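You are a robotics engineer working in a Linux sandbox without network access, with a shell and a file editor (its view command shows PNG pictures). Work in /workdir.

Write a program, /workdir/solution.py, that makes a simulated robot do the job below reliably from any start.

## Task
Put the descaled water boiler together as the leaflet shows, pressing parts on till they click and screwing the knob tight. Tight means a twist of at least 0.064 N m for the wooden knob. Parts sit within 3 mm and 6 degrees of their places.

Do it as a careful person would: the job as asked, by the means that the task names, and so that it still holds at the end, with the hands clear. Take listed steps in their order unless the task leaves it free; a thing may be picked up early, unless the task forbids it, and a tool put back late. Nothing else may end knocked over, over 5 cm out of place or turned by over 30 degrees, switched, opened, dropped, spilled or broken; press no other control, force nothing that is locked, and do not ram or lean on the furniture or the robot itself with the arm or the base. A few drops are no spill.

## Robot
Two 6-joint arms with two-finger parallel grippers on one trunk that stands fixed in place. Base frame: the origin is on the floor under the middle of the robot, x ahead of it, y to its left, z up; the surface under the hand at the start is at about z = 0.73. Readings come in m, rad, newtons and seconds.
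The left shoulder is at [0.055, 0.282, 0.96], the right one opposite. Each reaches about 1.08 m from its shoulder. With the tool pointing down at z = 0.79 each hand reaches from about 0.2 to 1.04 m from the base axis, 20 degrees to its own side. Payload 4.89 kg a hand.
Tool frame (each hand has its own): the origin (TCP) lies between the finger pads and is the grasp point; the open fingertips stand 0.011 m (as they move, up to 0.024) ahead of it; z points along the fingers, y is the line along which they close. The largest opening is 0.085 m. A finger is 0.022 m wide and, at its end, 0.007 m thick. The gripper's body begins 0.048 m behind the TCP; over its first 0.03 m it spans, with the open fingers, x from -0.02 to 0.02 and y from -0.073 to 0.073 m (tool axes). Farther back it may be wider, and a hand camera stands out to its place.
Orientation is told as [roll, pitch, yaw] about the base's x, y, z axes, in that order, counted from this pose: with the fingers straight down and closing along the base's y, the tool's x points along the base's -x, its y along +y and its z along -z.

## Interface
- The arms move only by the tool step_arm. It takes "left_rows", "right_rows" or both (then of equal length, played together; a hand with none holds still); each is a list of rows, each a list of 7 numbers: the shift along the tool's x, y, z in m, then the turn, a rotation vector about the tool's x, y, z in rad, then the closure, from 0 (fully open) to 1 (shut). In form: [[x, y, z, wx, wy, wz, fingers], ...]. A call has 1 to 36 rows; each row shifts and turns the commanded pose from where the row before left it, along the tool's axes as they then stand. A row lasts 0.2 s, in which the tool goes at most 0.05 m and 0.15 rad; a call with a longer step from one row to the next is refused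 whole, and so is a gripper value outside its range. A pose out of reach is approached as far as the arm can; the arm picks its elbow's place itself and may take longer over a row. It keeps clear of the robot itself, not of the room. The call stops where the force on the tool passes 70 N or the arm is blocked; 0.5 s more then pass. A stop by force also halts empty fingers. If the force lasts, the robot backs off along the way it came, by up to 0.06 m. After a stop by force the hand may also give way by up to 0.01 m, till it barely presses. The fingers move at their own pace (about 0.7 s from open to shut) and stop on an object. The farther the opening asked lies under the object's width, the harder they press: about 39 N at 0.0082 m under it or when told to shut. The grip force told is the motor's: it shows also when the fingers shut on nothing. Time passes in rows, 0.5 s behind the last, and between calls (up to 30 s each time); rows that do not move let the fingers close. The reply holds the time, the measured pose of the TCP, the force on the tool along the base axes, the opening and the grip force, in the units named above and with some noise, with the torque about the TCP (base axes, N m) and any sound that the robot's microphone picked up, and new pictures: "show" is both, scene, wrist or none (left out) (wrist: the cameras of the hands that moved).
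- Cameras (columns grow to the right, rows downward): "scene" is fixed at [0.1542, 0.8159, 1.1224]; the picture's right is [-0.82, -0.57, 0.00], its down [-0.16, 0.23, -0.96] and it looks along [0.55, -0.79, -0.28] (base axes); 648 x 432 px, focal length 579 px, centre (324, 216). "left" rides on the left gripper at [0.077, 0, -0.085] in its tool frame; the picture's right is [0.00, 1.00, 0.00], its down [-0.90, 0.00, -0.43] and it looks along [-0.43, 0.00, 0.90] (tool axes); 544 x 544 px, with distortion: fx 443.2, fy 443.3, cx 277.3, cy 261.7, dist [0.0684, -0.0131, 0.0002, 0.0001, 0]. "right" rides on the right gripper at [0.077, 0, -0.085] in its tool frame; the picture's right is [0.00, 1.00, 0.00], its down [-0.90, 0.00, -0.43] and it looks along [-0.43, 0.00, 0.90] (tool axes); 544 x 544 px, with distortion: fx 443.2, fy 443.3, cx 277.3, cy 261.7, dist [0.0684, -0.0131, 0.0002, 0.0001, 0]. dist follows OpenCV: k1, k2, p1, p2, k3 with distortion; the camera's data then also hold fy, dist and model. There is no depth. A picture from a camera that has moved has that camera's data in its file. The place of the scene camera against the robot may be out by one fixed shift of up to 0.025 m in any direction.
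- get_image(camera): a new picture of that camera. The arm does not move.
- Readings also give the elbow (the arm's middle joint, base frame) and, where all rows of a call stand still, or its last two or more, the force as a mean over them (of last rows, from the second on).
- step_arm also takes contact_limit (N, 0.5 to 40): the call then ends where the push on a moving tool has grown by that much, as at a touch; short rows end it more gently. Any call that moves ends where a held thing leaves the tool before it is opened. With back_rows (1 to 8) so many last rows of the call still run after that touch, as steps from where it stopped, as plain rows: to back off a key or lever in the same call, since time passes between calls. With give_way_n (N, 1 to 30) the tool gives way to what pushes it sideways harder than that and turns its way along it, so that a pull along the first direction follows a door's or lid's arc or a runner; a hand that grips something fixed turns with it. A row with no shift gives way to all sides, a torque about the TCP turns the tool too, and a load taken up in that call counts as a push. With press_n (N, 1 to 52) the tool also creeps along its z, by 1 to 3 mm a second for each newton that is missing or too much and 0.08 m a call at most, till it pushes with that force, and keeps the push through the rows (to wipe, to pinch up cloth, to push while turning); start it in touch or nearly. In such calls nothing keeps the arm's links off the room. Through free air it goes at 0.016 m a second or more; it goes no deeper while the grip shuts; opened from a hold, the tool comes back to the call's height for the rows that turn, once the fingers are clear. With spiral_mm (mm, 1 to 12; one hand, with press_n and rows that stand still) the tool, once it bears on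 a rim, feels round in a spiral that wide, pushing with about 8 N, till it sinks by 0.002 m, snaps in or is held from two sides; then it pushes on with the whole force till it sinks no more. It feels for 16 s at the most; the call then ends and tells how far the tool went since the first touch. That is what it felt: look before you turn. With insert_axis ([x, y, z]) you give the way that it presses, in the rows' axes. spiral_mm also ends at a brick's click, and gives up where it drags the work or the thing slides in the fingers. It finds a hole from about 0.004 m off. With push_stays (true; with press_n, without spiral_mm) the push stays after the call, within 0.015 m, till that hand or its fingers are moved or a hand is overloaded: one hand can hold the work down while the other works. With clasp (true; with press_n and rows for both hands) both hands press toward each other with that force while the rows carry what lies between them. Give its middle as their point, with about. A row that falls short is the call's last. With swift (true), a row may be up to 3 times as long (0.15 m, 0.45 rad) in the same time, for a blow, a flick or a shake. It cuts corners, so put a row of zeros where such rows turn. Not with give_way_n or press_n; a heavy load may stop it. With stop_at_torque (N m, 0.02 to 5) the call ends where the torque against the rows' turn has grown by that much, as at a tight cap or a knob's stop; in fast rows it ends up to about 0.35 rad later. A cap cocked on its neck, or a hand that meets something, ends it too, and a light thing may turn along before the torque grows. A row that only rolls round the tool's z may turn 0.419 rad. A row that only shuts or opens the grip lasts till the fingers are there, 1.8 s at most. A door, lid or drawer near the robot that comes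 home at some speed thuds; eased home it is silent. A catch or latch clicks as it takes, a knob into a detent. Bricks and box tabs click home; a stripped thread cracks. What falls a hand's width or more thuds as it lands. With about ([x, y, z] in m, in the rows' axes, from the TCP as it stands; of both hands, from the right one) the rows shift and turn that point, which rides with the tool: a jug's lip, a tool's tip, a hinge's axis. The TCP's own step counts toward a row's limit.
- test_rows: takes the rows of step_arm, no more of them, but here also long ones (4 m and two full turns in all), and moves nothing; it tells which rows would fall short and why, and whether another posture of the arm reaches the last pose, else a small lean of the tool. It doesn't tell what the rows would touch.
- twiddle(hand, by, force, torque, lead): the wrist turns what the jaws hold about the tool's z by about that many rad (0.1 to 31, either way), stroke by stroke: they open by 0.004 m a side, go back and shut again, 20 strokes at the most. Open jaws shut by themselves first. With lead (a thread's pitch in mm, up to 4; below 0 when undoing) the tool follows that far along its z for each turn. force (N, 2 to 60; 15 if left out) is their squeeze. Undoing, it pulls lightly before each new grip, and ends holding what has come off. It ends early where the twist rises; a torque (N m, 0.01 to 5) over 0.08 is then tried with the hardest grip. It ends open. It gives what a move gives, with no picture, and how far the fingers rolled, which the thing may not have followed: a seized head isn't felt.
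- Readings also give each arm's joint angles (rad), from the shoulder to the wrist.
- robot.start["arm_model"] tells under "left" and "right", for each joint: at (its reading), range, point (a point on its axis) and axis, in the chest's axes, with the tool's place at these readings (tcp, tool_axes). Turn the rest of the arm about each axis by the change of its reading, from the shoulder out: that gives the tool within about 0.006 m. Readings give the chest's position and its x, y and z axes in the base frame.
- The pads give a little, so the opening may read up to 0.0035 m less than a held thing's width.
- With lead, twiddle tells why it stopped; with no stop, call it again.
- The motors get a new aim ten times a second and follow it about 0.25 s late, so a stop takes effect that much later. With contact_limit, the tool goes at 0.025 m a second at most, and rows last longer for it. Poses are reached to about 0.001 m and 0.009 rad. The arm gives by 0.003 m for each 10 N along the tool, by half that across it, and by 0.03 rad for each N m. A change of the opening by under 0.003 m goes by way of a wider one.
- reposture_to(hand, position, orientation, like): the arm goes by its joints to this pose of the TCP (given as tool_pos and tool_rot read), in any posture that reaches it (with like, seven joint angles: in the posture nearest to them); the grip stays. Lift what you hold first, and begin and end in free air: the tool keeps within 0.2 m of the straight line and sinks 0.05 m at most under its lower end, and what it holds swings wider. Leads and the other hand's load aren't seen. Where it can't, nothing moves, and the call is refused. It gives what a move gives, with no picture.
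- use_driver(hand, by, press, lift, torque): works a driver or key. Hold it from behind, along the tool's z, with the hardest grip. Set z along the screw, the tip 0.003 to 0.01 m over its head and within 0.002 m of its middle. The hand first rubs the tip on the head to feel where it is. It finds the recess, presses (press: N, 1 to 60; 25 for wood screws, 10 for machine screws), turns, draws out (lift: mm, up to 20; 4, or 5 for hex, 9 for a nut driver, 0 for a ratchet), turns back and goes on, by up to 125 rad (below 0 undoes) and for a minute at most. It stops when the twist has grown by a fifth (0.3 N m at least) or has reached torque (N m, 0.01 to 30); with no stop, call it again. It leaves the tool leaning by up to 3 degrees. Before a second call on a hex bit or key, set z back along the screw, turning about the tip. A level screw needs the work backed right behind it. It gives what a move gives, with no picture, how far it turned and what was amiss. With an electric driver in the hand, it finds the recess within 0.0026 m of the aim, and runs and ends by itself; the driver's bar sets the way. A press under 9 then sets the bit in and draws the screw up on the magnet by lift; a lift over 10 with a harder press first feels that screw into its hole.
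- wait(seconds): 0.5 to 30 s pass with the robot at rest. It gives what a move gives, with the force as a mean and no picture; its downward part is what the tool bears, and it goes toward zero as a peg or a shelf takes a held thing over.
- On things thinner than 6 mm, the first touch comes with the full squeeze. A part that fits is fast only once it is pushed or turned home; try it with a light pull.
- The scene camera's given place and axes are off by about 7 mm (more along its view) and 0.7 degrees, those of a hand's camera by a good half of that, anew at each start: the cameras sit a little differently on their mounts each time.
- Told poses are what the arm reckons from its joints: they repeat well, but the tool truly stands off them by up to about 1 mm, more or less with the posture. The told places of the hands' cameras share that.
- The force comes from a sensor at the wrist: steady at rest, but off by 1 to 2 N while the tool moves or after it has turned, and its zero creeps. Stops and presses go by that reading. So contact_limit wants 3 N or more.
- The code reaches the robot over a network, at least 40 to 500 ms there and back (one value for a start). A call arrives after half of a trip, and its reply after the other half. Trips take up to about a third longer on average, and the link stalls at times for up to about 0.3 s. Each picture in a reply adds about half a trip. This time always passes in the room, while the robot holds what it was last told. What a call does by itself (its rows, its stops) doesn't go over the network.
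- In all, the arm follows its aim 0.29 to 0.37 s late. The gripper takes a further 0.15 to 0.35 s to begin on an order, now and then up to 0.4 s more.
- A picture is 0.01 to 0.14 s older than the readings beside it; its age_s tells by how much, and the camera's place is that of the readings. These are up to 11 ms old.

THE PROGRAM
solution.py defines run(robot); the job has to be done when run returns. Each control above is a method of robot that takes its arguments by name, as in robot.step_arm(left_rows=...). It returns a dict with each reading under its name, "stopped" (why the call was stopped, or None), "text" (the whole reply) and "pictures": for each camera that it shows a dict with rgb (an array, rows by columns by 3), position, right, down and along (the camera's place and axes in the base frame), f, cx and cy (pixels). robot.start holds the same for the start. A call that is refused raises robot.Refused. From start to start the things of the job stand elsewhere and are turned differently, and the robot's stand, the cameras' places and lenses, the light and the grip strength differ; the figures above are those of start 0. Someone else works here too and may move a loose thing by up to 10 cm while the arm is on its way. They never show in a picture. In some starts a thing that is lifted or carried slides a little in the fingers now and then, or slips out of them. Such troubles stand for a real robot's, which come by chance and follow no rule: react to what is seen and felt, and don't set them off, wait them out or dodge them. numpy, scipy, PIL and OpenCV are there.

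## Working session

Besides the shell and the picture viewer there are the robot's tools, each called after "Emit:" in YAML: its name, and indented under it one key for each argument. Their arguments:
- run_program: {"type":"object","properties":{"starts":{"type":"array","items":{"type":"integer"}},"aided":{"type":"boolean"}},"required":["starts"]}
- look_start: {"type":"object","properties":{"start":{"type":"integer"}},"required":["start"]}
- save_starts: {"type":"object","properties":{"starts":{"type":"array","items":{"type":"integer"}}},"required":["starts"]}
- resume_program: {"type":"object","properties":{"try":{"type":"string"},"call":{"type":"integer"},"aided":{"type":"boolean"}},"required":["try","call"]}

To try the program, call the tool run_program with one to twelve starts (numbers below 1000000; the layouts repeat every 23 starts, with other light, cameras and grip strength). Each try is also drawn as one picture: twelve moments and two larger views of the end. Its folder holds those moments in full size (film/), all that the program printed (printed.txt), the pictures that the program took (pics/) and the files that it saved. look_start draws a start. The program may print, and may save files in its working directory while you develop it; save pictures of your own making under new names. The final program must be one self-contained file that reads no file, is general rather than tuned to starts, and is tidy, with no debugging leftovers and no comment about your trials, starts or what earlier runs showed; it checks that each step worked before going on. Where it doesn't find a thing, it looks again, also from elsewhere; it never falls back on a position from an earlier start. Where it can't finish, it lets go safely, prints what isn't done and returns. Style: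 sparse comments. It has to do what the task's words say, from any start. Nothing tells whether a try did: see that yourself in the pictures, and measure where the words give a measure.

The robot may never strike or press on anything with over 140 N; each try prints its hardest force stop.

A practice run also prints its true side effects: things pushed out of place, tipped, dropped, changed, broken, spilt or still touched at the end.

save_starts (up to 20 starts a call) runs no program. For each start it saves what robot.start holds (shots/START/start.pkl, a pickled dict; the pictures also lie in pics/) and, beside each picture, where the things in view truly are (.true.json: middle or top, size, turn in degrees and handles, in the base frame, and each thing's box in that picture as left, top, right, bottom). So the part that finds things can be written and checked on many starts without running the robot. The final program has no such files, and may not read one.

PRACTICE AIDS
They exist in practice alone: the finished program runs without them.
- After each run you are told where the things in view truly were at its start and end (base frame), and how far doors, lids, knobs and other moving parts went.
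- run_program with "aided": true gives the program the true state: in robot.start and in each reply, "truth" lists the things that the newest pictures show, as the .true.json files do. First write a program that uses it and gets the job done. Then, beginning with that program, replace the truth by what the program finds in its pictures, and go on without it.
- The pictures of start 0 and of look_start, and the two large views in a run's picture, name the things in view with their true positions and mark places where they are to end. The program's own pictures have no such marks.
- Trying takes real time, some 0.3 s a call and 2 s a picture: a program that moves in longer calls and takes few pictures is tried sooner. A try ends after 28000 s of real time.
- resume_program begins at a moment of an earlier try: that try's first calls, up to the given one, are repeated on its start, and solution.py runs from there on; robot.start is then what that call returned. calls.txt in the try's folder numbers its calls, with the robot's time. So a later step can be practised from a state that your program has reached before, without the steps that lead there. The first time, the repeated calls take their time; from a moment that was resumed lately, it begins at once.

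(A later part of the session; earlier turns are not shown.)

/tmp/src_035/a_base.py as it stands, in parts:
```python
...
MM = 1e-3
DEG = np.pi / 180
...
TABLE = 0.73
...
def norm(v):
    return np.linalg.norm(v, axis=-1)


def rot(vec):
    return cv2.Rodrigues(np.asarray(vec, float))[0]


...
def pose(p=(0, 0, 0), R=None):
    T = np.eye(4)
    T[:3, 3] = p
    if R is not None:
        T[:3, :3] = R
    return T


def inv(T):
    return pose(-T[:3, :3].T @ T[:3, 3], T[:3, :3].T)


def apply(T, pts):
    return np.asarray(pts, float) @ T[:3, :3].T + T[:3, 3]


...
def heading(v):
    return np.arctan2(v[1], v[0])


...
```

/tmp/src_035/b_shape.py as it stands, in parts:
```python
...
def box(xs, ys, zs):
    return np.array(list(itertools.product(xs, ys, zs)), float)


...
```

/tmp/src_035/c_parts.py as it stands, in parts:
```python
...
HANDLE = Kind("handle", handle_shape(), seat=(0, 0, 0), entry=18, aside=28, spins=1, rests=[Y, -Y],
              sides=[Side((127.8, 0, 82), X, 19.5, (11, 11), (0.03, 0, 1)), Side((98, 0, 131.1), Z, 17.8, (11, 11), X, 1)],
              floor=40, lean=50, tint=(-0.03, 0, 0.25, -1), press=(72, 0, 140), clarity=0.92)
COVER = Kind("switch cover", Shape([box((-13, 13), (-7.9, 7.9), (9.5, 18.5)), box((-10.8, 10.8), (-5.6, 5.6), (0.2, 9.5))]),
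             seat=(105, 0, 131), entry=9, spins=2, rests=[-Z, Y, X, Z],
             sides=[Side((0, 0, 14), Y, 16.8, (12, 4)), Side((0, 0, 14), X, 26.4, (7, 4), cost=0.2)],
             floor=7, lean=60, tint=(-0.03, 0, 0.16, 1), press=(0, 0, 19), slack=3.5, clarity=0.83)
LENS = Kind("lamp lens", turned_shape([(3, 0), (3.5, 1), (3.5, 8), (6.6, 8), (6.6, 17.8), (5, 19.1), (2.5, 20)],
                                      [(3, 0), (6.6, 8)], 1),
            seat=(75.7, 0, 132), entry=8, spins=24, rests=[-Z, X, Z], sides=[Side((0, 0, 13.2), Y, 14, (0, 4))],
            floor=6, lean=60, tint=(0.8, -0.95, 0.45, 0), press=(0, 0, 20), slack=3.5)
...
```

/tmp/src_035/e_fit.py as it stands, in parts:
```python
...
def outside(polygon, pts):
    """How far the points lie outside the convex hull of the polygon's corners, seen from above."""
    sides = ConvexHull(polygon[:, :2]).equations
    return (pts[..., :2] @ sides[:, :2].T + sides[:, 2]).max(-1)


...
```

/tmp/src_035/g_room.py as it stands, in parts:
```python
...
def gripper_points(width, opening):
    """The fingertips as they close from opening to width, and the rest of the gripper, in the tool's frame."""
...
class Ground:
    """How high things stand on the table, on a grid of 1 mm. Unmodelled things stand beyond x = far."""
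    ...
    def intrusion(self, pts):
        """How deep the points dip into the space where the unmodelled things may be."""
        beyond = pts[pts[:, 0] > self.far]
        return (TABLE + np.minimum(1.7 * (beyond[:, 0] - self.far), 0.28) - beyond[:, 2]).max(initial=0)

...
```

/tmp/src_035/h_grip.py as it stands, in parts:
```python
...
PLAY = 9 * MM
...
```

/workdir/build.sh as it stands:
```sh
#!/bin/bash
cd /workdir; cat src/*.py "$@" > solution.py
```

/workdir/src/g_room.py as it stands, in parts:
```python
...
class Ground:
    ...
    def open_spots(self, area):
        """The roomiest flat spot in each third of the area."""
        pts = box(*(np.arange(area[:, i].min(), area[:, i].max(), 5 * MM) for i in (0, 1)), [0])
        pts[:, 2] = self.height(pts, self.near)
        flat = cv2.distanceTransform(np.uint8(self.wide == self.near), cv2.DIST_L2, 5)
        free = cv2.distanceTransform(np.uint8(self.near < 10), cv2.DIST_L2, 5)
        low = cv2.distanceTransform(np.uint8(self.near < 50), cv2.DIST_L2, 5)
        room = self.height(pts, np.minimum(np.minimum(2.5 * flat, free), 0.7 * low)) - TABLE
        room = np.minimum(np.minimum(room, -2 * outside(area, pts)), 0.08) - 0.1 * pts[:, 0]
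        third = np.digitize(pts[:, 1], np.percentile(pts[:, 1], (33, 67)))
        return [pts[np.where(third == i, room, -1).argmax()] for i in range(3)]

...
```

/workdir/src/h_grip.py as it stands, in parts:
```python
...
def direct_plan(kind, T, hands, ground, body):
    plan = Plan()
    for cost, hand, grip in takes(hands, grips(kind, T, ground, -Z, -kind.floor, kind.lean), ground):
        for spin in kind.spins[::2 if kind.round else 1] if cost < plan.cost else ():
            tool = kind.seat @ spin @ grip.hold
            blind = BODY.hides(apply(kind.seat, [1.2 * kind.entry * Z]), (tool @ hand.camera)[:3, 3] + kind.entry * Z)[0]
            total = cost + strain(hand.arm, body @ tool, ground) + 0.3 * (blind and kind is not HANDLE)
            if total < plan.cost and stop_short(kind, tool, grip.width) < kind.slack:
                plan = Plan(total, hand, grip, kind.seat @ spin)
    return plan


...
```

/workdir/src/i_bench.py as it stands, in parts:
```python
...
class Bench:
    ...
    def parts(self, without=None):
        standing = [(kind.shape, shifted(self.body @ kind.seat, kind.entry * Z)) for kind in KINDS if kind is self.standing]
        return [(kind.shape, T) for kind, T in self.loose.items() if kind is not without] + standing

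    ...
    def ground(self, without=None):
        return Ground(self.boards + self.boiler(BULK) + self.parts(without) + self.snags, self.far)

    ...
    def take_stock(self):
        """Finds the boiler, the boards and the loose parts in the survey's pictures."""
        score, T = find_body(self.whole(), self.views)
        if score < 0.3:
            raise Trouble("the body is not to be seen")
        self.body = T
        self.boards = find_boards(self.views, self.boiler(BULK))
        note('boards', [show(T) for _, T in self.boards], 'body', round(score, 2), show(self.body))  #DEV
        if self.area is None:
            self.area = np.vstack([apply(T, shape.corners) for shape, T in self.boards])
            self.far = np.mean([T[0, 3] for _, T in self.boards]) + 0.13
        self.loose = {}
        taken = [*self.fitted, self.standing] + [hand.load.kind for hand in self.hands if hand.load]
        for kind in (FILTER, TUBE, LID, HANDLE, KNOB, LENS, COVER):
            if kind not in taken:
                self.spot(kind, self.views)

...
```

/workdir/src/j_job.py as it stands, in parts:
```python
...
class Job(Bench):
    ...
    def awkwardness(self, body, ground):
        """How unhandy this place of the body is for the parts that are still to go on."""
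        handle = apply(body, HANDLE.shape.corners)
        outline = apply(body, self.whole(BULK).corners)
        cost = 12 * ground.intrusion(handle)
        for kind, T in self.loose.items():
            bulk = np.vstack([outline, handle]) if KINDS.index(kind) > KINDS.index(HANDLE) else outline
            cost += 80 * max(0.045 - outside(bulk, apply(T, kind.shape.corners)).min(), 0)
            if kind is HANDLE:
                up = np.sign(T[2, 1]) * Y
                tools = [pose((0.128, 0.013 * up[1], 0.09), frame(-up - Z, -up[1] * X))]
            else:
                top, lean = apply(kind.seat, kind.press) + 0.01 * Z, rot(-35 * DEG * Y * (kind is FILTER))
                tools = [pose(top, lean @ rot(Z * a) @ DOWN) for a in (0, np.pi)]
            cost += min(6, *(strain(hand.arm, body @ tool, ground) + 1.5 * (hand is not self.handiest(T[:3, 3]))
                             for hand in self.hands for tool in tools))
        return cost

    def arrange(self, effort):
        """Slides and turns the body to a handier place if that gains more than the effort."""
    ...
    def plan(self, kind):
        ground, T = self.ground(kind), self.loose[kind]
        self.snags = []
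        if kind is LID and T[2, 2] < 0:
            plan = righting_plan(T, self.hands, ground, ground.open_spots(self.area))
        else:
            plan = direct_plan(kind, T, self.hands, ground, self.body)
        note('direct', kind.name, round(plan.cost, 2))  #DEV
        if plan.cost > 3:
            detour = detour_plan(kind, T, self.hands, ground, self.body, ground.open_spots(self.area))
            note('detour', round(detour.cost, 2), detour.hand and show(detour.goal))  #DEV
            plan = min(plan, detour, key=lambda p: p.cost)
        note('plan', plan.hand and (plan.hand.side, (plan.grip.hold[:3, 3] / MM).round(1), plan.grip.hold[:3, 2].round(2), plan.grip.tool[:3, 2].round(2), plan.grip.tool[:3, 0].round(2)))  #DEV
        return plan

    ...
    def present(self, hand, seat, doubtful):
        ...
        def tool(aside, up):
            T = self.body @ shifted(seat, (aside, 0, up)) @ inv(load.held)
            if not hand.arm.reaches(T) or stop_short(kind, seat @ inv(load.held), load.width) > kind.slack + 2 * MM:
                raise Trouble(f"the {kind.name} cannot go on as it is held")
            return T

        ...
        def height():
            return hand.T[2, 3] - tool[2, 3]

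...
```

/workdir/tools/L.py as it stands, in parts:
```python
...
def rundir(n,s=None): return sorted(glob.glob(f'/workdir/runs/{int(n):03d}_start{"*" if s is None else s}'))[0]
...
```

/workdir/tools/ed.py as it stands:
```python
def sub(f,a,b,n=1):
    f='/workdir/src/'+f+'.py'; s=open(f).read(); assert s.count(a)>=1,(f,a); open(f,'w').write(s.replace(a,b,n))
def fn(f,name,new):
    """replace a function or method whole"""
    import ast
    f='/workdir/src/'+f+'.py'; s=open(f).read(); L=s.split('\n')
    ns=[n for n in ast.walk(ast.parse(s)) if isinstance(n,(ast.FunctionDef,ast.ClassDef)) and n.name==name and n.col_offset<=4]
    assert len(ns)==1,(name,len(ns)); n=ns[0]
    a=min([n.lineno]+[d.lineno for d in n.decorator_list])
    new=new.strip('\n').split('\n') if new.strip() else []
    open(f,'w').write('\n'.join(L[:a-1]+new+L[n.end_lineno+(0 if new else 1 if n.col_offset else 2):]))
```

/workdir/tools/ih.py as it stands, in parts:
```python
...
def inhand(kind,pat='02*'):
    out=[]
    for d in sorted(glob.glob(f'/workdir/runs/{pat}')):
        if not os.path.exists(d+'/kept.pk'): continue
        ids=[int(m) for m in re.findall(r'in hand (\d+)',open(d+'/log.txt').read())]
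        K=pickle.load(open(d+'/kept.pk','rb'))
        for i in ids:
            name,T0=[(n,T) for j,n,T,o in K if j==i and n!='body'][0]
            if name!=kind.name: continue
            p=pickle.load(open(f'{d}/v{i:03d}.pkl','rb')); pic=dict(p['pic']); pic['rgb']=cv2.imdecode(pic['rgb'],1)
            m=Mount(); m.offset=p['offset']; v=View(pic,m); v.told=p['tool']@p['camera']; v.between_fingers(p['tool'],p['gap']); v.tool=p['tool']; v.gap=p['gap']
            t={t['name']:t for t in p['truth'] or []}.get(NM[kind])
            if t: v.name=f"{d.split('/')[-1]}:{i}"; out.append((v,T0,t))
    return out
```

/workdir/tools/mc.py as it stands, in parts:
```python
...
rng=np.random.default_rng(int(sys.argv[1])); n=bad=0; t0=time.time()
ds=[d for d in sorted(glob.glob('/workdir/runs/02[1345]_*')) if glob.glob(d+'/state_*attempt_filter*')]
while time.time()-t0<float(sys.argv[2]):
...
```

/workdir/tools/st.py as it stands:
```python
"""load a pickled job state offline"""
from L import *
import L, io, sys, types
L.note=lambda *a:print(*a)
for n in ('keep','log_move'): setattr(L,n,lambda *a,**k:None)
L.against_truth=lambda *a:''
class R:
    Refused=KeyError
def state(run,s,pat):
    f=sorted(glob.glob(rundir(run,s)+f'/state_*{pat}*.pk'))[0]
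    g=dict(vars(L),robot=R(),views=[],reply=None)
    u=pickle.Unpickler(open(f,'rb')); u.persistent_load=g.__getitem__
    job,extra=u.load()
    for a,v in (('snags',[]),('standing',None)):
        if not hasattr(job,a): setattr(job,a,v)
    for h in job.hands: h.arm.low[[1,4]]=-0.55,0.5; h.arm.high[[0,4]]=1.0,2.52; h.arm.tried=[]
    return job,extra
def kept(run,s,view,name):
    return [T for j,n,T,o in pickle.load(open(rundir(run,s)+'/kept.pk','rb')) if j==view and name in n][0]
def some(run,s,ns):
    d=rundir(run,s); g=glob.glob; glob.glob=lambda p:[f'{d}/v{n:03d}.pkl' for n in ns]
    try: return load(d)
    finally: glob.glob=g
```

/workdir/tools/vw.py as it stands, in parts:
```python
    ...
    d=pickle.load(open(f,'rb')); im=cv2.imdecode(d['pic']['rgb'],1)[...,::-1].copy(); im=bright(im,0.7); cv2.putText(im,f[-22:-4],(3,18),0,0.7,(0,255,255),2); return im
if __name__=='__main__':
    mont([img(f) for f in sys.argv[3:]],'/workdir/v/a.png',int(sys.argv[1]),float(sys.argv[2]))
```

View /workdir/v/a.png

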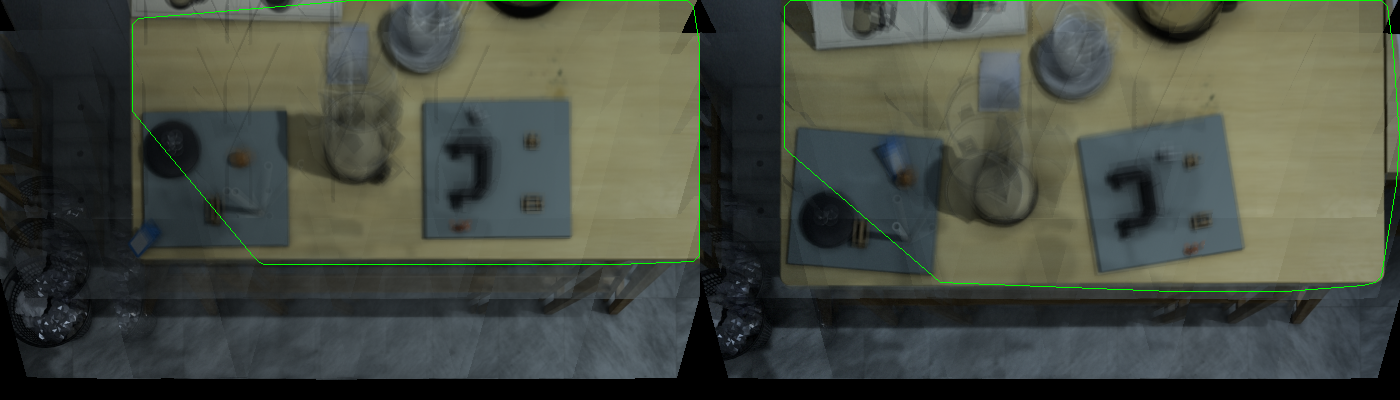

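```bash
cd /workdir && cp -r src /tmp/src_037 && cat > /tmp/arr.py <<'EOF'
from st import *
import multiprocessing as mp
L.note=lambda *a:None
_awk=Job.awkwardness
def work(a):
    run,s=a; out=[]
    for w in (0,25):
        job,_=state(run,s,'attempt_filter')
        for l in open(rundir(run,s)+'/log.txt'):
            if ' arrange ' in l:
                import re
                m=re.search(r'\[(.*?)\] (\S+)',l); job.body=pose([float(x) for x in m[1].split()],rot(Z*float(m[2])*DEG)); break
        tab=np.vstack([job.table,job.area])
        def edge(body): return -outside(tab,apply(body,COVER.seat[:3,3]))
        Job.awkwardness=lambda self,body,ground:_awk(self,body,ground)+w*max(0.11-edge(body),0)
        res=[job.body]
        job.shift_body=lambda hand,tools,width:res.append(tools[-1]@inv(tools[0])@job.body)
        job.arrange(2)
        B=res[-1]; g=Ground(job.boards+job.parts(),job.far)
        out.append(f"{'mv' if len(res)>1 else '--'} {B[:2,3].round(2)} {heading(B[:3,0])/DEG:5.0f} awk {_awk(job,B,g):.1f} edge {edge(B)*100:.0f}")
    return s,out
if __name__=='__main__':
    A=[(r,d.split('start')[-1]) for r in (33,34,35) for d in sorted(glob.glob(f'/workdir/runs/0{r}_start*'))][:23]
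    with mp.Pool(2) as p:
        for s,o in p.map(work,A): print(s,'  |  '.join(o))
EOF
time OMP_NUM_THREADS=1 ./py /tmp/arr.py
```

```text
127 mv [ 0.65 -0.  ]  -146 awk 0.5 edge 5  |  mv [0.72 0.02]  -146 awk 0.9 edge 11
128 -- [ 0.74 -0.02]  -135 awk 1.4 edge 15  |  -- [ 0.74 -0.02]  -135 awk 1.4 edge 15
129 -- [0.59 0.07]   -87 awk 0.9 edge 23  |  -- [0.59 0.07]   -87 awk 0.9 edge 23
130 mv [ 0.71 -0.07]  -128 awk 1.4 edge 9  |  mv [ 0.71 -0.07]   -98 awk 1.7 edge 14
131 mv [ 0.72 -0.03]  -123 awk 1.2 edge 10  |  mv [ 0.72 -0.03]  -123 awk 1.2 edge 10
132 mv [ 0.61 -0.03]  -162 awk 0.4 edge 5  |  mv [ 0.61 -0.03]    18 awk 0.7 edge 25
133 -- [0.66 0.03]  -114 awk 0.7 edge 15  |  -- [0.66 0.03]  -114 awk 0.7 edge 15
134 -- [0.76 0.1 ]   -99 awk 1.5 edge 23  |  -- [0.76 0.1 ]   -99 awk 1.5 edge 23
135 -- [0.72 0.03]   -91 awk 1.3 edge 20  |  -- [0.72 0.03]   -91 awk 1.3 edge 20
136 mv [0.72 0.15]  -140 awk 1.0 edge 8  |  mv [0.72 0.15]   -80 awk 1.3 edge 18
137 mv [0.65 0.01]  -160 awk 0.5 edge 3  |  mv [ 0.71 -0.02]  -130 awk 1.0 edge 13
138 -- [0.63 0.01]   -89 awk 1.0 edge 23  |  -- [0.63 0.01]   -89 awk 1.0 edge 23
139 -- [0.65 0.03]   -94 awk 0.9 edge 25  |  -- [0.65 0.03]   -94 awk 0.9 edge 25
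140 mv [0.65 0.1 ]  -154 awk 0.4 edge 9  |  mv [0.7 0.1]  -154 awk 0.6 edge 14
141 -- [0.74 0.12]  -111 awk 1.0 edge 19  |  -- [0.74 0.12]  -111 awk 1.0 edge 19
142 mv [0.63 0.06]  -152 awk 0.3 edge 7  |  mv [0.63 0.06]  -122 awk 0.5 edge 11
143 mv [ 0.6  -0.08]    43 awk 0.7 edge 21  |  mv [ 0.6  -0.08]    43 awk 0.7 edge 21
144 mv [0.64 0.02]  -127 awk 0.5 edge 6  |  mv [0.64 0.02]   -97 awk 0.9 edge 11
145 mv [0.66 0.  ]  -136 awk 0.5 edge 7  |  mv [0.66 0.  ]   -16 awk 0.9 edge 24
146 -- [ 0.6  -0.03]   -14 awk 1.1 edge 32  |  -- [ 0.6  -0.03]   -14 awk 1.1 edge 32
147 -- [0.62 0.07]   -84 awk 1.0 edge 26  |  -- [0.62 0.07]   -84 awk 1.0 edge 26
148 mv [0.66 0.09]  -126 awk 0.5 edge 12  |  mv [0.66 0.09]  -126 awk 0.5 edge 12
149 mv [0.7 0.1]  -158 awk 0.6 edge 13  |  mv [0.7 0.1]  -158 awk 0.6 edge 13
real	0m36.089s
user	1m4.159s
sys	0m0.392s
```

```bash
cd /workdir && diff -r src /tmp/src_037 && cat > /tmp/e.py <<'EOF'
from ed import *
sub('j_job','''        cost = 12 * ground.intrusion(handle)
''','''        cost = 12 * ground.intrusion(handle) + 20 * max(0.11 + outside(self.table, apply(body, COVER.seat[:3, 3])), 0)
''')
sub('i_bench','''            self.far = np.mean(''','''            self.table = np.vstack([self.table, self.area])
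            self.far = np.mean(''')
fn('h_grip','stop_short','''
def stop_short(kind, tool, width, spare=2 * MM):
    """How far above its seat the part has to stay for the opening gripper, given in the body's frame, to keep clear."""
    pts = apply(tool, np.vstack(gripper_points(width, width + PLAY)))
    tops = 0.141 * (norm(pts[:, :2]) < 0.06 if kind is HANDLE else norm(pts[:, :2]) > 0.047)
    if kind is LENS:
        tops[outside(apply(COVER.seat, COVER.shape.corners), pts) < spare] = 0.152
    return max((tops - pts[:, 2]).max(), -0.01)
''')
sub('h_grip','stop_short(kind, tool, grip.width) < kind.slack','stop_short(kind, tool, grip.width, 4 * MM) < kind.slack')
EOF
./py /tmp/e.py && cat > /tmp/sp.py <<'EOF'
from st import *
import multiprocessing as mp
L.note=lambda *a:None
old=Ground.open_spots
def mk(table,w):
    def open_spots(self, area):
        pts = box(*(np.arange(area[:, i].min(), area[:, i].max(), 5 * MM) for i in (0, 1)), [0])
        pts[:, 2] = self.height(pts, self.near)
        flat = cv2.distanceTransform(np.uint8(self.wide == self.near), cv2.DIST_L2, 5)
        free = cv2.distanceTransform(np.uint8(self.near < 10), cv2.DIST_L2, 5)
        low = cv2.distanceTransform(np.uint8(self.near < 50), cv2.DIST_L2, 5)
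        room = self.height(pts, np.minimum(np.minimum(2.5 * flat, free), 0.7 * low)) - TABLE
        room = np.min([room, -2 * outside(area, pts), -w*outside(table,pts), 0*room+0.08],0) - 0.1 * pts[:, 0]
        third = np.digitize(pts[:, 1], np.percentile(pts[:, 1], (33, 67)))
        return [pts[np.where(third == i, room, -1).argmax()] for i in range(3)]
    return open_spots
def work(a):
    run,s,tag=a; out=[]
    for w in (0,0.55):
        job,(kind,)=state(run,s,'attempt_'+tag)
        tab=np.vstack([job.table,job.area])
        Ground.open_spots=mk(tab,w) if w else old
        p=job.plan(kind)
        out.append(f"{p.cost:.2f} "+('direct' if p.direct else f"edge {-100*outside(tab,apply(p.goal,kind.shape.middle)):.0f} {apply(p.goal,kind.shape.middle)[:2].round(2)}"))
    return s,tag,out
if __name__=='__main__':
    A=[]
    for r in (33,34,35):
        for d in sorted(glob.glob(f'/workdir/runs/0{r}_start*')):
            seen=set()
            for l in open(d+'/log.txt'):
                w=l.split()
                if w[1]=='direct': tag=w[-2]
                if w[1]=='detour' and tag not in seen: seen.add(tag); A.append((r,d.split('start')[-1],tag))
    with mp.Pool(2) as p:
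        for s,t,o in p.map(work,A): print(s,t,'  |  '.join(o))
EOF
time OMP_NUM_THREADS=1 ./py /tmp/sp.py
```

```text
127 filter 2.11 edge 5 [0.59 0.34]  |  2.07 edge 14 [0.71 0.29]
127 knob 2.22 edge 9 [ 0.61 -0.22]  |  2.22 edge 18 [0.7  0.17]
128 handle 2.49 direct  |  2.49 direct
129 knob 5.82 edge 10 [0.51 0.43]  |  5.83 edge 15 [ 0.51 -0.17]
130 filter 5.39 edge 9 [0.65 0.27]  |  5.41 edge 10 [ 0.66 -0.35]
130 handle 3.63 edge 11 [ 0.67 -0.32]  |  3.66 edge 15 [ 0.7  -0.32]
130 lid 2.15 edge 9 [0.65 0.27]  |  2.16 edge 15 [0.78 0.24]
131 handle 3.54 edge 12 [ 0.68 -0.31]  |  3.55 edge 15 [ 0.71 -0.31]
134 filter 2.36 edge 10 [0.62 0.49]  |  2.36 edge 12 [0.64 0.19]
134 handle 3.44 edge 8 [ 0.6  -0.11]  |  3.49 edge 15 [ 0.67 -0.12]
135 cover 4.35 edge 12 [ 0.64 -0.23]  |  4.36 edge 14 [ 0.66 -0.23]
136 handle 3.86 edge 10 [ 0.66 -0.04]  |  3.86 edge 15 [ 0.71 -0.1 ]
137 filter 2.18 edge 8 [0.62 0.35]  |  2.32 edge 24 [0.76 0.16]
137 knob 5.27 edge 8 [0.62 0.35]  |  5.43 edge 15 [ 0.67 -0.17]
138 filter 4.76 edge 8 [0.5 0.4]  |  4.79 edge 23 [0.64 0.2 ]
141 filter 2.14 edge 11 [0.78 0.48]  |  2.15 edge 15 [0.78 0.44]
141 handle 3.67 edge 12 [ 0.63 -0.11]  |  3.70 edge 15 [ 0.66 -0.12]
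142 lens 2.39 edge 8 [ 0.55 -0.2 ]  |  2.49 edge 15 [ 0.62 -0.2 ]
144 filter 2.27 edge 9 [0.66 0.39]  |  2.32 edge 25 [0.8 0.2]
144 knob 6.53 edge 8 [ 0.6  -0.21]  |  6.98 edge 24 [0.76 0.18]
146 cover 4.15 edge 10 [ 0.48 -0.17]  |  4.16 edge 13 [ 0.5  -0.17]
149 filter 2.91 edge 7 [ 0.53 -0.15]  |  2.89 edge 11 [0.58 0.2 ]
150 filter 2.63 edge 5 [0.59 0.35]  |  2.69 edge 14 [0.71 0.3 ]
150 knob 2.26 edge 10 [ 0.62 -0.15]  |  2.26 edge 12 [ 0.64 -0.15]/tmp/sp.py:23: UserWarning: Gimbal lock detected. Setting third angle to zero since it is not possible to uniquely determine all angles.
  p=job.plan(kind)

real	1m27.838s
user	2m29.713s
sys	0m1.427s
```

```bash
cd /workdir && cat > /tmp/e.py <<'EOF'
from ed import *
sub('g_room','''    def open_spots(self, area):
        """The roomiest flat spot in each third of the area."""''','''    def open_spots(self, area, table):
        """The roomiest flat spot in each third of the area, well back from the table's edge."""''')
sub('g_room','''        room = np.minimum(np.minimum(room, -2 * outside(area, pts)), 0.08) - 0.1 * pts[:, 0]
''','''        room = np.min([room, -2 * outside(area, pts), -0.6 * outside(table, pts)], 0, initial=0.08) - 0.1 * pts[:, 0]
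''')
sub('j_job','ground.open_spots(self.area)','ground.open_spots(self.area, self.table)',2)
EOF
./py /tmp/e.py && cat > /tmp/t.py <<'EOF'
from st import *
job,(kind,)=state(33,127,'attempt_filter'); job.table=np.vstack([job.table,job.area]); job.plan(kind); job.shift_body=print; job.arrange(2)
job,(kind,)=state(37,154,'attempt_lens'); job.plan(kind)
EOF
./py /tmp/t.py && ./build.sh dev/rec.py
```

```text
direct scale filter inf
detour 2.07 [0.7448 0.2994 0.7396] [  0.   68.8 180. ]
plan ('left', array([-18.4,   0. ,  59.9]), array([ 0.97,  0.  , -0.26]), array([-0.02, -0.11, -0.99]), array([-0.17, -0.98,  0.11]))
awkward 1.82
direct lamp lens 0.09
plan ('right', array([ 0. ,  0. , 32.2]), array([ 0.,  0., -1.]), array([ 0., -0., -1.]), array([-0.97,  0.26, -0.  ]))
```

Emit:
run_program:
  starts: [159,160,165,167,168,173,176,178]

```text
start 159: the program ran to its end; ended at 777 s after 248 calls; force stops 0; side effects: none; picture: runs/038_start159/film.png
truly, at the start (base frame, m): water boiler body middle [0.812, 0.144, 0.8], turned -80.0 degrees; scale filter middle [0.812, 0.306, 0.742], turned 62.0 degrees; steam tube middle [0.69, 0.317, 0.789], turned -91.0 degrees; water boiler handle middle [0.748, -0.077, 0.75], turned -84.0 degrees; switch cover middle [0.797, -0.23, 0.747], turned 76.0 degrees; lamp lens middle [0.779, -0.192, 0.748], turned -4.0 degrees; water boiler lid middle [0.867, 0.521, 0.756], turned 102.0 degrees; wooden knob middle [0.712, 0.459, 0.749], turned -141.0 degrees; boiler lid board middle [0.761, 0.406, 0.744], turned -91.0 degrees; boiler handle board middle [0.769, -0.127, 0.738], turned -84.0 degrees
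truly, at the end (base frame, m): water boiler body middle [0.726, 0.152, 0.8], turned -87.0 degrees; water boiler handle middle [0.732, 0.053, 0.807], turned -87.0 degrees; switch cover middle [0.732, 0.047, 0.872], turned 93.0 degrees; lamp lens middle [0.73, 0.077, 0.872], turned 89.0 degrees; water boiler lid middle [0.726, 0.153, 0.882], turned 29.0 degrees; wooden knob middle [0.726, 0.153, 0.903], turned 176.0 degrees
truly, parts that move: kettle lid turns from 0 (shut) to 82 (open) degrees: -0 at the start, -0 to -0 on the way, -0 at the end
fitted 7 pics 72 cpu 68

start 160: the program ran to its end; ended at 827 s after 296 calls; force stops 0; side effects: none; picture: runs/038_start160/film.png
truly, at the start (base frame, m): water boiler body middle [0.741, 0.011, 0.8], turned 169.0 degrees; scale filter middle [0.755, 0.126, 0.742], turned 169.0 degrees; steam tube middle [0.639, 0.171, 0.789], turned -91.0 degrees; water boiler handle middle [0.708, -0.24, 0.75], turned -96.0 degrees; switch cover middle [0.723, -0.461, 0.738], turned -7.0 degrees; lamp lens middle [0.579, -0.386, 0.748], turned 66.0 degrees; water boiler lid middle [0.852, 0.283, 0.756], turned 18.0 degrees; wooden knob middle [0.87, 0.127, 0.745], turned 99.0 degrees; boiler handle board middle [0.718, -0.293, 0.738], turned -96.0 degrees; boiler lid board middle [0.71, 0.259, 0.744], turned -91.0 degrees; cup middle [0.964, -0.167, 0.767], turned -86.0 degrees; saucer middle [0.963, -0.15, 0.741], turned -90.0 degrees; kettle lid middle [1.09, -0.356, 0.924], turned to -0.0 degrees (shut 0.0, open 82.0)
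truly, at the end (base frame, m): water boiler body middle [0.711, -0.011, 0.8], turned -137.0 degrees; water boiler handle middle [0.64, -0.079, 0.807], turned -137.0 degrees; switch cover middle [0.635, -0.083, 0.872], turned 43.0 degrees; lamp lens middle [0.657, -0.063, 0.872], turned 125.0 degrees; water boiler lid middle [0.712, -0.01, 0.882], turned 2.0 degrees; wooden knob middle [0.712, -0.01, 0.903], turned 49.0 degrees
truly, parts that move: kettle lid turns from 0 (shut) to 82 (open) degrees: -0 at the start, -0 to -0 on the way, -0 at the end
fitted 7 pics 84 cpu 77

start 165: the program ran to its end; ended at 714 s after 258 calls; force stops 0; side effects: none; picture: runs/038_start165/film.png
truly, at the start (base frame, m): water boiler body middle [0.66, 0.027, 0.8], turned -92.0 degrees; scale filter middle [0.745, 0.44, 0.739], turned -108.0 degrees; steam tube middle [0.602, 0.192, 0.789], turned -83.0 degrees; water boiler handle middle [0.63, -0.175, 0.75], turned -93.0 degrees; switch cover middle [0.6, -0.283, 0.747], turned -115.0 degrees; lamp lens middle [0.705, -0.036, 0.737], turned 173.0 degrees; water boiler lid middle [0.796, 0.229, 0.756], turned -77.0 degrees; wooden knob middle [0.566, 0.334, 0.749], turned -102.0 degrees; boiler lid board middle [0.661, 0.289, 0.744], turned -83.0 degrees; boiler handle board middle [0.643, -0.228, 0.738], turned -93.0 degrees; cup middle [0.914, -0.117, 0.767], turned -86.0 degrees; saucer middle [0.913, -0.1, 0.741], turned -90.0 degrees
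truly, at the end (base frame, m): water boiler body middle [0.638, 0.051, 0.8], turned -121.0 degrees; water boiler handle middle [0.588, -0.034, 0.807], turned -121.0 degrees; switch cover middle [0.585, -0.039, 0.872], turned -120.0 degrees; lamp lens middle [0.6, -0.014, 0.872], turned 60.0 degrees; water boiler lid middle [0.639, 0.052, 0.882], turned -108.0 degrees; wooden knob middle [0.639, 0.052, 0.903], turned -126.0 degrees
truly, parts that move: kettle lid turns from 0 (shut) to 82 (open) degrees: -0 at the start, -0 to -0 on the way, -0 at the end
fitted 7 pics 73 cpu 65

start 167: the program ran to its end; ended at 877 s after 284 calls; force stops 0; side effects: none; picture: runs/038_start167/film.png
truly, at the start (base frame, m): water boiler body middle [0.731, 0.023, 0.8], turned -97.0 degrees; scale filter middle [0.816, 0.211, 0.742], turned -47.0 degrees; steam tube middle [0.68, 0.21, 0.789], turned -92.0 degrees; water boiler handle middle [0.678, -0.191, 0.75], turned -93.0 degrees; switch cover middle [0.709, -0.409, 0.738], turned -168.0 degrees; lamp lens middle [0.804, -0.334, 0.748], turned 124.0 degrees; water boiler lid middle [0.836, 0.355, 0.756], turned 176.0 degrees; wooden knob middle [0.764, 0.105, 0.741], turned 79.0 degrees; boiler lid board middle [0.753, 0.298, 0.744], turned -92.0 degrees; boiler handle board middle [0.69, -0.244, 0.738], turned -93.0 degrees
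truly, at the end (base frame, m): water boiler body middle [0.645, 0.03, 0.8], turned -97.0 degrees; water boiler handle middle [0.633, -0.067, 0.807], turned -97.0 degrees; switch cover middle [0.633, -0.073, 0.872], turned -98.0 degrees; lamp lens middle [0.636, -0.044, 0.872], turned -153.0 degrees; water boiler lid middle [0.645, 0.032, 0.882], turned 139.0 degrees; wooden knob middle [0.645, 0.032, 0.903], turned -173.0 degrees
truly, parts that move: kettle switch turns from 0 (shut) to 14 (open) degrees: 0 at the start, 0 to 0 on the way, 0 at the end; kettle lid turns from 0 (shut) to 82 (open) degrees: -0 at the start, -0 to -0 on the way, -0 at the end
fitted 7 pics 83 cpu 112

start 168: the program ran to its end; ended at 664 s after 233 calls; force stops 0; side effects: none; picture: runs/038_start168/film.png
truly, at the start (base frame, m): water boiler body middle [0.686, 0.029, 0.8], turned -76.0 degrees; scale filter middle [0.728, 0.143, 0.739], turned 94.0 degrees; steam tube middle [0.635, 0.21, 0.789], turned -90.0 degrees; water boiler handle middle [0.689, -0.188, 0.75], turned -90.0 degrees; switch cover middle [0.698, -0.308, 0.747], turned 162.0 degrees; lamp lens middle [0.849, -0.358, 0.74], turned 8.0 degrees; water boiler lid middle [0.592, 0.401, 0.756], turned 125.0 degrees; wooden knob middle [0.781, 0.246, 0.749], turned -145.0 degrees; boiler lid board middle [0.705, 0.3, 0.744], turned -90.0 degrees; boiler handle board middle [0.705, -0.24, 0.738], turned -90.0 degrees
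truly, at the end (base frame, m): water boiler body middle [0.664, 0.003, 0.8], turned -157.0 degrees; water boiler handle middle [0.573, -0.036, 0.807], turned -157.0 degrees; switch cover middle [0.568, -0.038, 0.872], turned 23.0 degrees; lamp lens middle [0.595, -0.026, 0.872], turned 30.0 degrees; water boiler lid middle [0.665, 0.003, 0.882], turned 42.0 degrees; wooden knob middle [0.665, 0.003, 0.903], turned 147.0 degrees
truly, parts that move: kettle lid turns from 0 (shut) to 82 (open) degrees: -0 at the start, -0 to -0 on the way, -0 at the end
fitted 7 pics 69 cpu 62

start 173: the program ran to its end; ended at 946 s after 306 calls; force stops 0; side effects: none; picture: runs/038_start173/film.png
truly, at the start (base frame, m): water boiler body middle [0.741, -0.005, 0.8], turned -176.0 degrees; scale filter middle [0.706, 0.211, 0.742], turned -99.0 degrees; steam tube middle [0.615, 0.159, 0.789], turned -89.0 degrees; water boiler handle middle [0.704, -0.208, 0.75], turned -98.0 degrees; switch cover middle [0.819, -0.211, 0.747], turned 156.0 degrees; lamp lens middle [0.619, -0.156, 0.748], turned 172.0 degrees; water boiler lid middle [0.829, 0.217, 0.755], turned 55.0 degrees; wooden knob middle [0.659, 0.416, 0.745], turned 175.0 degrees; boiler handle board middle [0.712, -0.262, 0.738], turned -98.0 degrees; boiler lid board middle [0.684, 0.25, 0.744], turned -89.0 degrees; cup middle [0.964, -0.167, 0.767], turned -86.0 degrees; saucer middle [0.963, -0.15, 0.741], turned -90.0 degrees; silver sachet middle [0.937, -0.002, 0.733]
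truly, at the end (base frame, m): water boiler body middle [0.713, 0.013, 0.8], turned -162.0 degrees; water boiler handle middle [0.62, -0.018, 0.807], turned -162.0 degrees; switch cover middle [0.614, -0.019, 0.872], turned 19.0 degrees; lamp lens middle [0.642, -0.01, 0.872], turned 175.0 degrees; water boiler lid middle [0.715, 0.014, 0.882], turned 13.0 degrees; wooden knob middle [0.715, 0.014, 0.903], turned 107.0 degrees
truly, parts that move: kettle lid turns from 0 (shut) to 82 (open) degrees: -0 at the start, -0 to -0 on the way, -0 at the end; kettle switch turns from 0 (shut) to 14 (open) degrees: 0 at the start, 0 to 0 on the way, 0 at the end
fitted 7 pics 83 cpu 104

start 176: the program ran to its end; ended at 807 s after 277 calls; force stops 0; side effects: none; picture: runs/038_start176/film.png
truly, at the start (base frame, m): water boiler body middle [0.8, -0.072, 0.8], turned 172.0 degrees; scale filter middle [0.6, 0.209, 0.742], turned -15.0 degrees; steam tube middle [0.706, 0.092, 0.789], turned -81.0 degrees; water boiler handle middle [0.756, -0.306, 0.75], turned -92.0 degrees; switch cover middle [0.86, -0.409, 0.747], turned 88.0 degrees; lamp lens middle [0.771, -0.382, 0.748], turned 36.0 degrees; water boiler lid middle [0.892, 0.291, 0.755], turned -78.0 degrees; wooden knob middle [0.878, 0.149, 0.749], turned -16.0 degrees; boiler handle board middle [0.77, -0.359, 0.738], turned -92.0 degrees; boiler lid board middle [0.761, 0.192, 0.744], turned -81.0 degrees; cup middle [1.014, -0.217, 0.767], turned -86.0 degrees
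truly, at the end (base frame, m): water boiler body middle [0.706, -0.066, 0.8], turned -127.0 degrees; water boiler handle middle [0.647, -0.145, 0.807], turned -127.0 degrees; switch cover middle [0.644, -0.15, 0.872], turned 53.0 degrees; lamp lens middle [0.662, -0.126, 0.872], turned 105.0 degrees; water boiler lid middle [0.707, -0.065, 0.882], turned -114.0 degrees; wooden knob middle [0.707, -0.065, 0.903], turned -31.0 degrees
truly, parts that move: kettle lid turns from 0 (shut) to 82 (open) degrees: -0 at the start, -0 to -0 on the way, -0 at the end
fitted 7 pics 79 cpu 87

start 178: the program ran to its end; ended at 687 s after 239 calls; force stops 0; side effects: none; picture: runs/038_start178/film.png
truly, at the start (base frame, m): water boiler body middle [0.701, -0.029, 0.8], turned 78.0 degrees; scale filter middle [0.655, 0.118, 0.742], turned 23.0 degrees; steam tube middle [0.571, 0.174, 0.789], turned -95.0 degrees; water boiler handle middle [0.659, -0.242, 0.75], turned -91.0 degrees; switch cover middle [0.775, -0.217, 0.747], turned -1.0 degrees; lamp lens middle [0.511, -0.236, 0.74], turned 38.0 degrees; water boiler lid middle [0.739, 0.347, 0.756], turned 2.0 degrees; wooden knob middle [0.689, 0.183, 0.749], turned -150.0 degrees; boiler lid board middle [0.648, 0.258, 0.744], turned -95.0 degrees; boiler handle board middle [0.674, -0.294, 0.738], turned -91.0 degrees; water boiler leaflet middle [0.993, 0.192, 0.863], turned -74.0 degrees
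truly, at the end (base frame, m): water boiler body middle [0.61, -0.032, 0.8], turned 10.0 degrees; water boiler handle middle [0.707, -0.015, 0.807], turned 10.0 degrees; switch cover middle [0.713, -0.014, 0.872], turned 10.0 degrees; lamp lens middle [0.684, -0.019, 0.872], turned 48.0 degrees; water boiler lid middle [0.609, -0.032, 0.882], turned -15.0 degrees; wooden knob middle [0.609, -0.032, 0.903], turned -148.0 degrees
truly, parts that move: kettle lid turns from 0 (shut) to 82 (open) degrees: -0 at the start, -0 to -0 on the way, -0 at the end
fitted 7 pics 70 cpu 63
```

```bash
cd /workdir; ./sm 38; for s in 159 160 165 167 168 173 176 178; do ./lg 38 $s | grep twist | tail -1; done; ./lg 38 173 | cut -c1-130 | grep -v "probe\|hover\|plan"
```

```text
159 9.9  boards c| .push c| .push c| c| .push c| ......c| .c| .push push c| ..twiddle twist 
160 11.0  boards c| c| .push c| .push c| .push c| .push c| .push c| .push push c| c| cc| ..twiddle twist twist 
165 8.5  boards c| .push c| .c| .....push c| .....c| c| .push c| .push push c| ..twiddle twist 
167 8.1  boards c| c| .push c| .push c| ....spiral cc| .push c| .push c| .push push c| c| c| ..twiddle twist 
168 8.2  boards c| .push c| .push c| .push c| .....c| .push c| .push push c| ..twiddle twist 
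173 1.9 10.4  boards c| c| ..push c| .push c| ....spiral c| ...spiral ....push c| .push c| .push push c| c| ..twiddle twist twist 
176 9.2  boards c| c| .push c| .push c| c| ...spiral c| ...spiral c| .c| c| .push push c| ..twiddle twist 
178 8.3  boards c| .push c| .c| ..push c| .push c| .push c| .push push push c| ..twiddle twist 
768 twist [0.23, 0.22, 0.13] [0.01, 0.0, 0.01] 
819 twist [-0.02, -0.02, -0.01] [-0.13, -0.14, -0.14] 
706 twist [0.17, 0.18, 0.19] [0.06, 0.06, 0.05] 
868 twist [0.17, 0.16, 0.17] [0.07, 0.06, 0.06] 
656 twist [0.17, 0.14, 0.17] [-0.05, -0.05, -0.06] 
936 twist [0.11, 0.12, 0.12] [0.0, 0.0, 0.0] 
797 twist [0.09, 0.09, 0.11] [0.0, -0.01, 0.0] 
679 twist [0.11, 0.1, 0.12] [0.01, 0.01, 0.01] 
0 pads 0.91
0 pads 0.78
0 boards ['[ 0.7096 -0.2612  0.73  ] -8.2', '[0.6828 0.2496 0.73  ] 1.0'] body 0.69 [ 0.7422 -0.0041  0.73  ] -176.0
84 body 18 0.53 [ 0.8 -0.4] 0.3
112 body 21 0.7 [-0.2  0.1] -0.1
112 awkward 6.66
112 arrange left [ 0.7429 -0.0044  0.7299] -175.9 [0.7146 0.0239 0.7299] -145.9
125 body 24 0.73 [ 0.1 -0.1] -0.0
151 body 25 0.75 [ 4.1 -6.1] -4.5
160 close scale filter 27 [(0.81, 0.4), (0.75, 0.4)] 1 [0.7114 0.2447 0.7392] [-99.4  68.8  -0. ] 
160 direct scale filter inf
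160 detour 2.59 [0.7396 0.318  0.7396] [-150.    68.8    0. ]
185 in hand 30 0.63 [-0.2 -0.1 -0. ] [ 0.   0.1 -0.1] 
201 close scale filter 31 [(0.75, 0.4), (0.69, 0.4)] 1 [0.7398 0.318  0.7393] [-149.6   68.8   -0. ] 
201 direct scale filter 1.47
221 in hand 34 0.3 [-0.1 -0.1  0. ] [ 0.   0.3 -0.1] 
221 body 34 0.69 [ 0.4 -0.4] 0.1
225 in hand 35 0.32 [-0. -0.  0.] [ 0.   0.2 -0. ] 
225 body 35 0.6 [-0.2  0.1] -0.2
240 rails 1.9
244 in hand 36 0.19 [ 1.7 -0.4  0.1] [0.1 0.4 0.1] 
244 body 36 0.64 [0.5 0.2] 0.3
251 aside 37 0.66 [-0.6  2.  10.5] [-0.   8.4 -0. ] 
251 body 37 0.66 [-0.9  0.7] 0.1
256 in hand 38 0.61 [-0.4 -1.2 -0.1] [ 0.2 -0.6 -0.1] 
256 body 38 0.69 [ 0.6 -0.5] -0.2
275 rails 10.4
284 body 39 0.73 [-0.6 -0.2] 0.1
284 sits 39 0.71 [0.  0.  0.1] 
294 push 8 -0.4 
303 close steam tube 40 [(0.84, 1.0), (0.78, 1.0)] 1 [0.6151 0.1589 0.7382] 0.0 
303 direct steam tube 0.37
321 in hand 43 0.68 [-0.7 -0.  -0. ] [ 0.1 -0.1 -0. ] 
321 body 43 0.67 [-0.1 -0.2] 0.1
327 in hand 44 0.66 [ 0. -0.  0.] [ 0.1  0.  -0. ] 
327 body 44 0.49 [-0.3  0.2] -0.0
338 push 8 0.5 snap
358 close handle 45 [(0.53, -0.0), (0.48, 0.0)] 1 [ 0.6432 -0.0973  0.7497] [ -8.4  90.  -90. ] 
358 direct handle 2.71
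380 in hand 48 0.42 [-0.4  0.1 -0.2] [-0.1  0.1  0. ] 
394 aside 49 0.63 [ 1.5 -0.8  0.9] [-0.1  0.3  0.1] 
394 body 49 0.7 [-0.1  0.2] -0.2
399 aside 50 0.66 [-0.1  0.1 -0.3] [0.  0.2 0.1] 
399 body 50 0.69 [-0.  -0.2] -0.1
428 spiral [-0.6 -0.6 -0.6] snap
446 close switch cover 51 [(0.5, 1.0), (0.45, 1.0)] 1 [ 0.8182 -0.2109  0.7386] -24.3 
446 direct switch cover 0.52
464 in hand 54 0.5 [0.2 0.  0. ] [ 0.   0.3 -0. ] 
464 body 54 0.5 [0.5 0.5] 0.2
467 in hand 55 0.41 [-0.1  0.   0. ] [-0.  -0.1  0. ] 
467 body 55 0.48 [0.  0.4] 0.3
501 spiral [-0.2 -0.2  9.1] 
504 in hand 56 0.44 [ 0. -0. -0.] [0.  0.2 0. ] 
504 body 56 0.52 [-4.9 -2.7] 0.3
510 aside 57 0.71 [-0.3 -0.3 -0.4] [ 0.   1.8 -0. ] 
510 body 57 0.71 [-0.7 -0.8] -0.1
513 in hand 58 0.41 [0.6 0.3 0. ] [0. 0. 0.] 
513 body 58 0.52 [0.6 1.1] 0.5
545 body 59 0.67 [ 0.2 -0.1] -0.2
545 sits 59 0.36 [ 0.  -0.4  0.4] 
552 push 8 0.9 snap
561 close lamp lens 60 [(0.64, 1.0), (0.58, 1.0)] 1 [ 0.6196 -0.1559  0.7375] -0.0 
561 direct lamp lens 0.06
578 in hand 63 0.59 [-0.   0.   0.1] [-0.  -0.1  0. ] 
578 body 63 0.52 [-0.2 -0.1] 0.0
581 in hand 64 0.58 [-0.  -0.1  0. ] [ 0. -0. -0.] 
581 body 64 0.5 [ 0.1 -0.3] -0.1
594 body 65 0.63 [0.1 0.3] 0.1
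594 sits 65 0.26 [ 0.  -0.   1.7] 
602 push 8 -0.2 snap
619 close lid 66 [(0.7, 1.0), (0.66, 1.0)] 1 [0.8263 0.2163 0.7368] [-0.5  8.5  0.5] 
619 direct lid 0.74
637 in hand 69 0.69 [-0.  0. -0.] [ 0.  -0.2  0. ] 
637 body 69 0.53 [-0.1 -0.9] -0.1
640 in hand 70 0.66 [ 0.  0. -0.] [ 0.  -0.1  0. ] 
640 body 70 0.52 [-0.4  0.2] 0.1
650 push 8 1.4 
653 push 20 0.2 snap
666 close knob 71 [(0.62, -0.0), (0.61, -0.0)] 1 [0.6588 0.405  0.7445] [91.1 90.  -0. ] 
666 direct knob inf
666 detour 2.28 [0.7053 0.191  0.738 ] 180.0
686 in hand 74 0.35 [ 0.8 -0.   0.1] [-0.  1.  0.] 
702 close knob 75 [(0.71, 1.0), (0.65, 1.0)] 1 [0.7067 0.1908 0.7382] -0.1 
702 direct knob 0.15
719 in hand 78 0.61 [ 0.3 -0.   0.2] [ 0. -0.  0.] 
719 body 78 0.64 [0.3 0. ] -0.2
722 in hand 79 0.62 [-0.2 -0.   0.1] [-0.   0.1  0. ] 
722 body 79 0.61 [ 0.4 -0.2] 0.1
747 body 80 0.7 [0.1 0.4] -0.4
747 sits 80 0.57 [0.1 0.  6.2] 
750 twiddle [  0.2331  -0.1279 194.4985]  12.497 
750 body 81 0.6 [ 0.4 -0.1] -0.6
750 sits 81 0.61 [ 0.  -0.1  4.3] 
798 twiddle [ -0.1488  -0.2798 194.3984]  12.497 
798 body 82 0.67 [0.2 0.1] 0.1
798 sits 82 0.62 [-0.1 -0.   2.2] 
856 twiddle [ -0.528   -0.2416 193.9983] the twist at the wrist rose to the torque asked for 10.385 
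926 twist [0.08, 0.08, 0.11] [0.0, 0.01, 0.0] 
936 twist [0.11, 0.12, 0.12] [0.0, 0.0, 0.0] 
```

```bash
cd /workdir && grep -l -i "crack" runs/*/log.txt runs/*/printed.txt 2>/dev/null | head; grep -h "twist \[" runs/0[23]*/log.txt | python3 -c "
import sys,re,numpy as np
v=[]
for l in sys.stdin:
    a,b=re.findall(r'\[(.*?)\]',l)[:2]; a=eval(a);b=eval(b); v.append(max(a)-np.mean(b))
print(np.sort(v)[::-1][:15].round(2),len(v))"; ./lg 38 168 | tail -6; ./lg 38 159 | tail -3; ls runs/038_start168/*.pk | tail -3
```

```text
[0.24 0.22 0.22 0.22 0.21 0.21 0.2  0.2  0.2  0.19 0.19 0.18 0.14 0.14
 0.13] 107
489 sits 67 0.67 [-0.2 -0.   4.2] 
543 twiddle [  0.078   -0.0064 193.1982]  12.497 
543 body 68 0.66 [-0.2 -0. ] -0.1
543 sits 68 0.69 [-0.2  0.   2.4] 
597 twiddle [  0.1758  -0.1944 194.398 ] the twist at the wrist rose to the torque asked for 10.577 
656 twist [0.17, 0.14, 0.17] [-0.05, -0.05, -0.06] 
653 sits 71 0.65 [-0.1  0.   2.2] 
708 twiddle [  1.0405  -0.1287 194.1987] the twist at the wrist rose to the torque asked for 10.158 
768 twist [0.23, 0.22, 0.13] [0.01, 0.0, 0.01] 
runs/038_start168/state_187_insert_lid.pk
runs/038_start168/state_193_attempt_knob.pk
runs/038_start168/state_206_insert_knob.pk
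```

```bash
cd /workdir && tail -16 runs/038_start168/calls.txt; ./lg 38 168 640 665 | head -5; cat > dev/exp.py <<'EOF'
def run(robot):
    def step(turn, n=1):
        r = robot.step_arm(left_rows=[[0, 0, 0, 0, 0, turn, 1]] * n)
        print(round(r['left_ft_torque'][2], 3), r['left_finger_force'], r.get('heard') or '', r['stopped'] or '', end=' | ')
    print('free', robot.start['left_ft_torque'])
    step(0)
    for i in range(30):
        step(0.025)
    for i in range(10):
        step(0.1)
EOF
cp dev/exp.py solution.py
```

```text
218 540.8 s get_image
219 542.7 s step_arm
220 594.5 s twiddle
221 594.6 s get_image
222 596.6 s step_arm
223 648.1 s twiddle
224 649.7 s step_arm
225 650.6 s step_arm
226 651.5 s step_arm
227 652.5 s step_arm
228 653.8 s step_arm
229 654.7 s step_arm
230 655.7 s step_arm
231 657.0 s step_arm
232 658.3 s step_arm
233 663.7 s step_arm
650    mv l 1  [0.6663 0.0035 0.9245] err [0.  0.  0.1] 1 F [1. 0. 1.] gap 29.2  
651    mv l 1  [0.6662 0.0034 0.9245] err [-0.1 -0.1  0.1] 6 F [ 1. -1.  1.] gap 29.2  
652    mv l 1  [0.6661 0.0034 0.9245] err [-0.2 -0.1  0. ] 7 F [ 0. -1.  1.] gap 29.2  
652    mv l 1  [0.6661 0.0033 0.9245] err [-0.1 -0.1  0. ] 4 F [ 1. -0.  1.] gap 29.2  
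654    mv l 1  [0.6661 0.0033 0.9245] err [-0.1 -0.1  0. ] 8 F [1. 0. 1.] gap 40.0  
```

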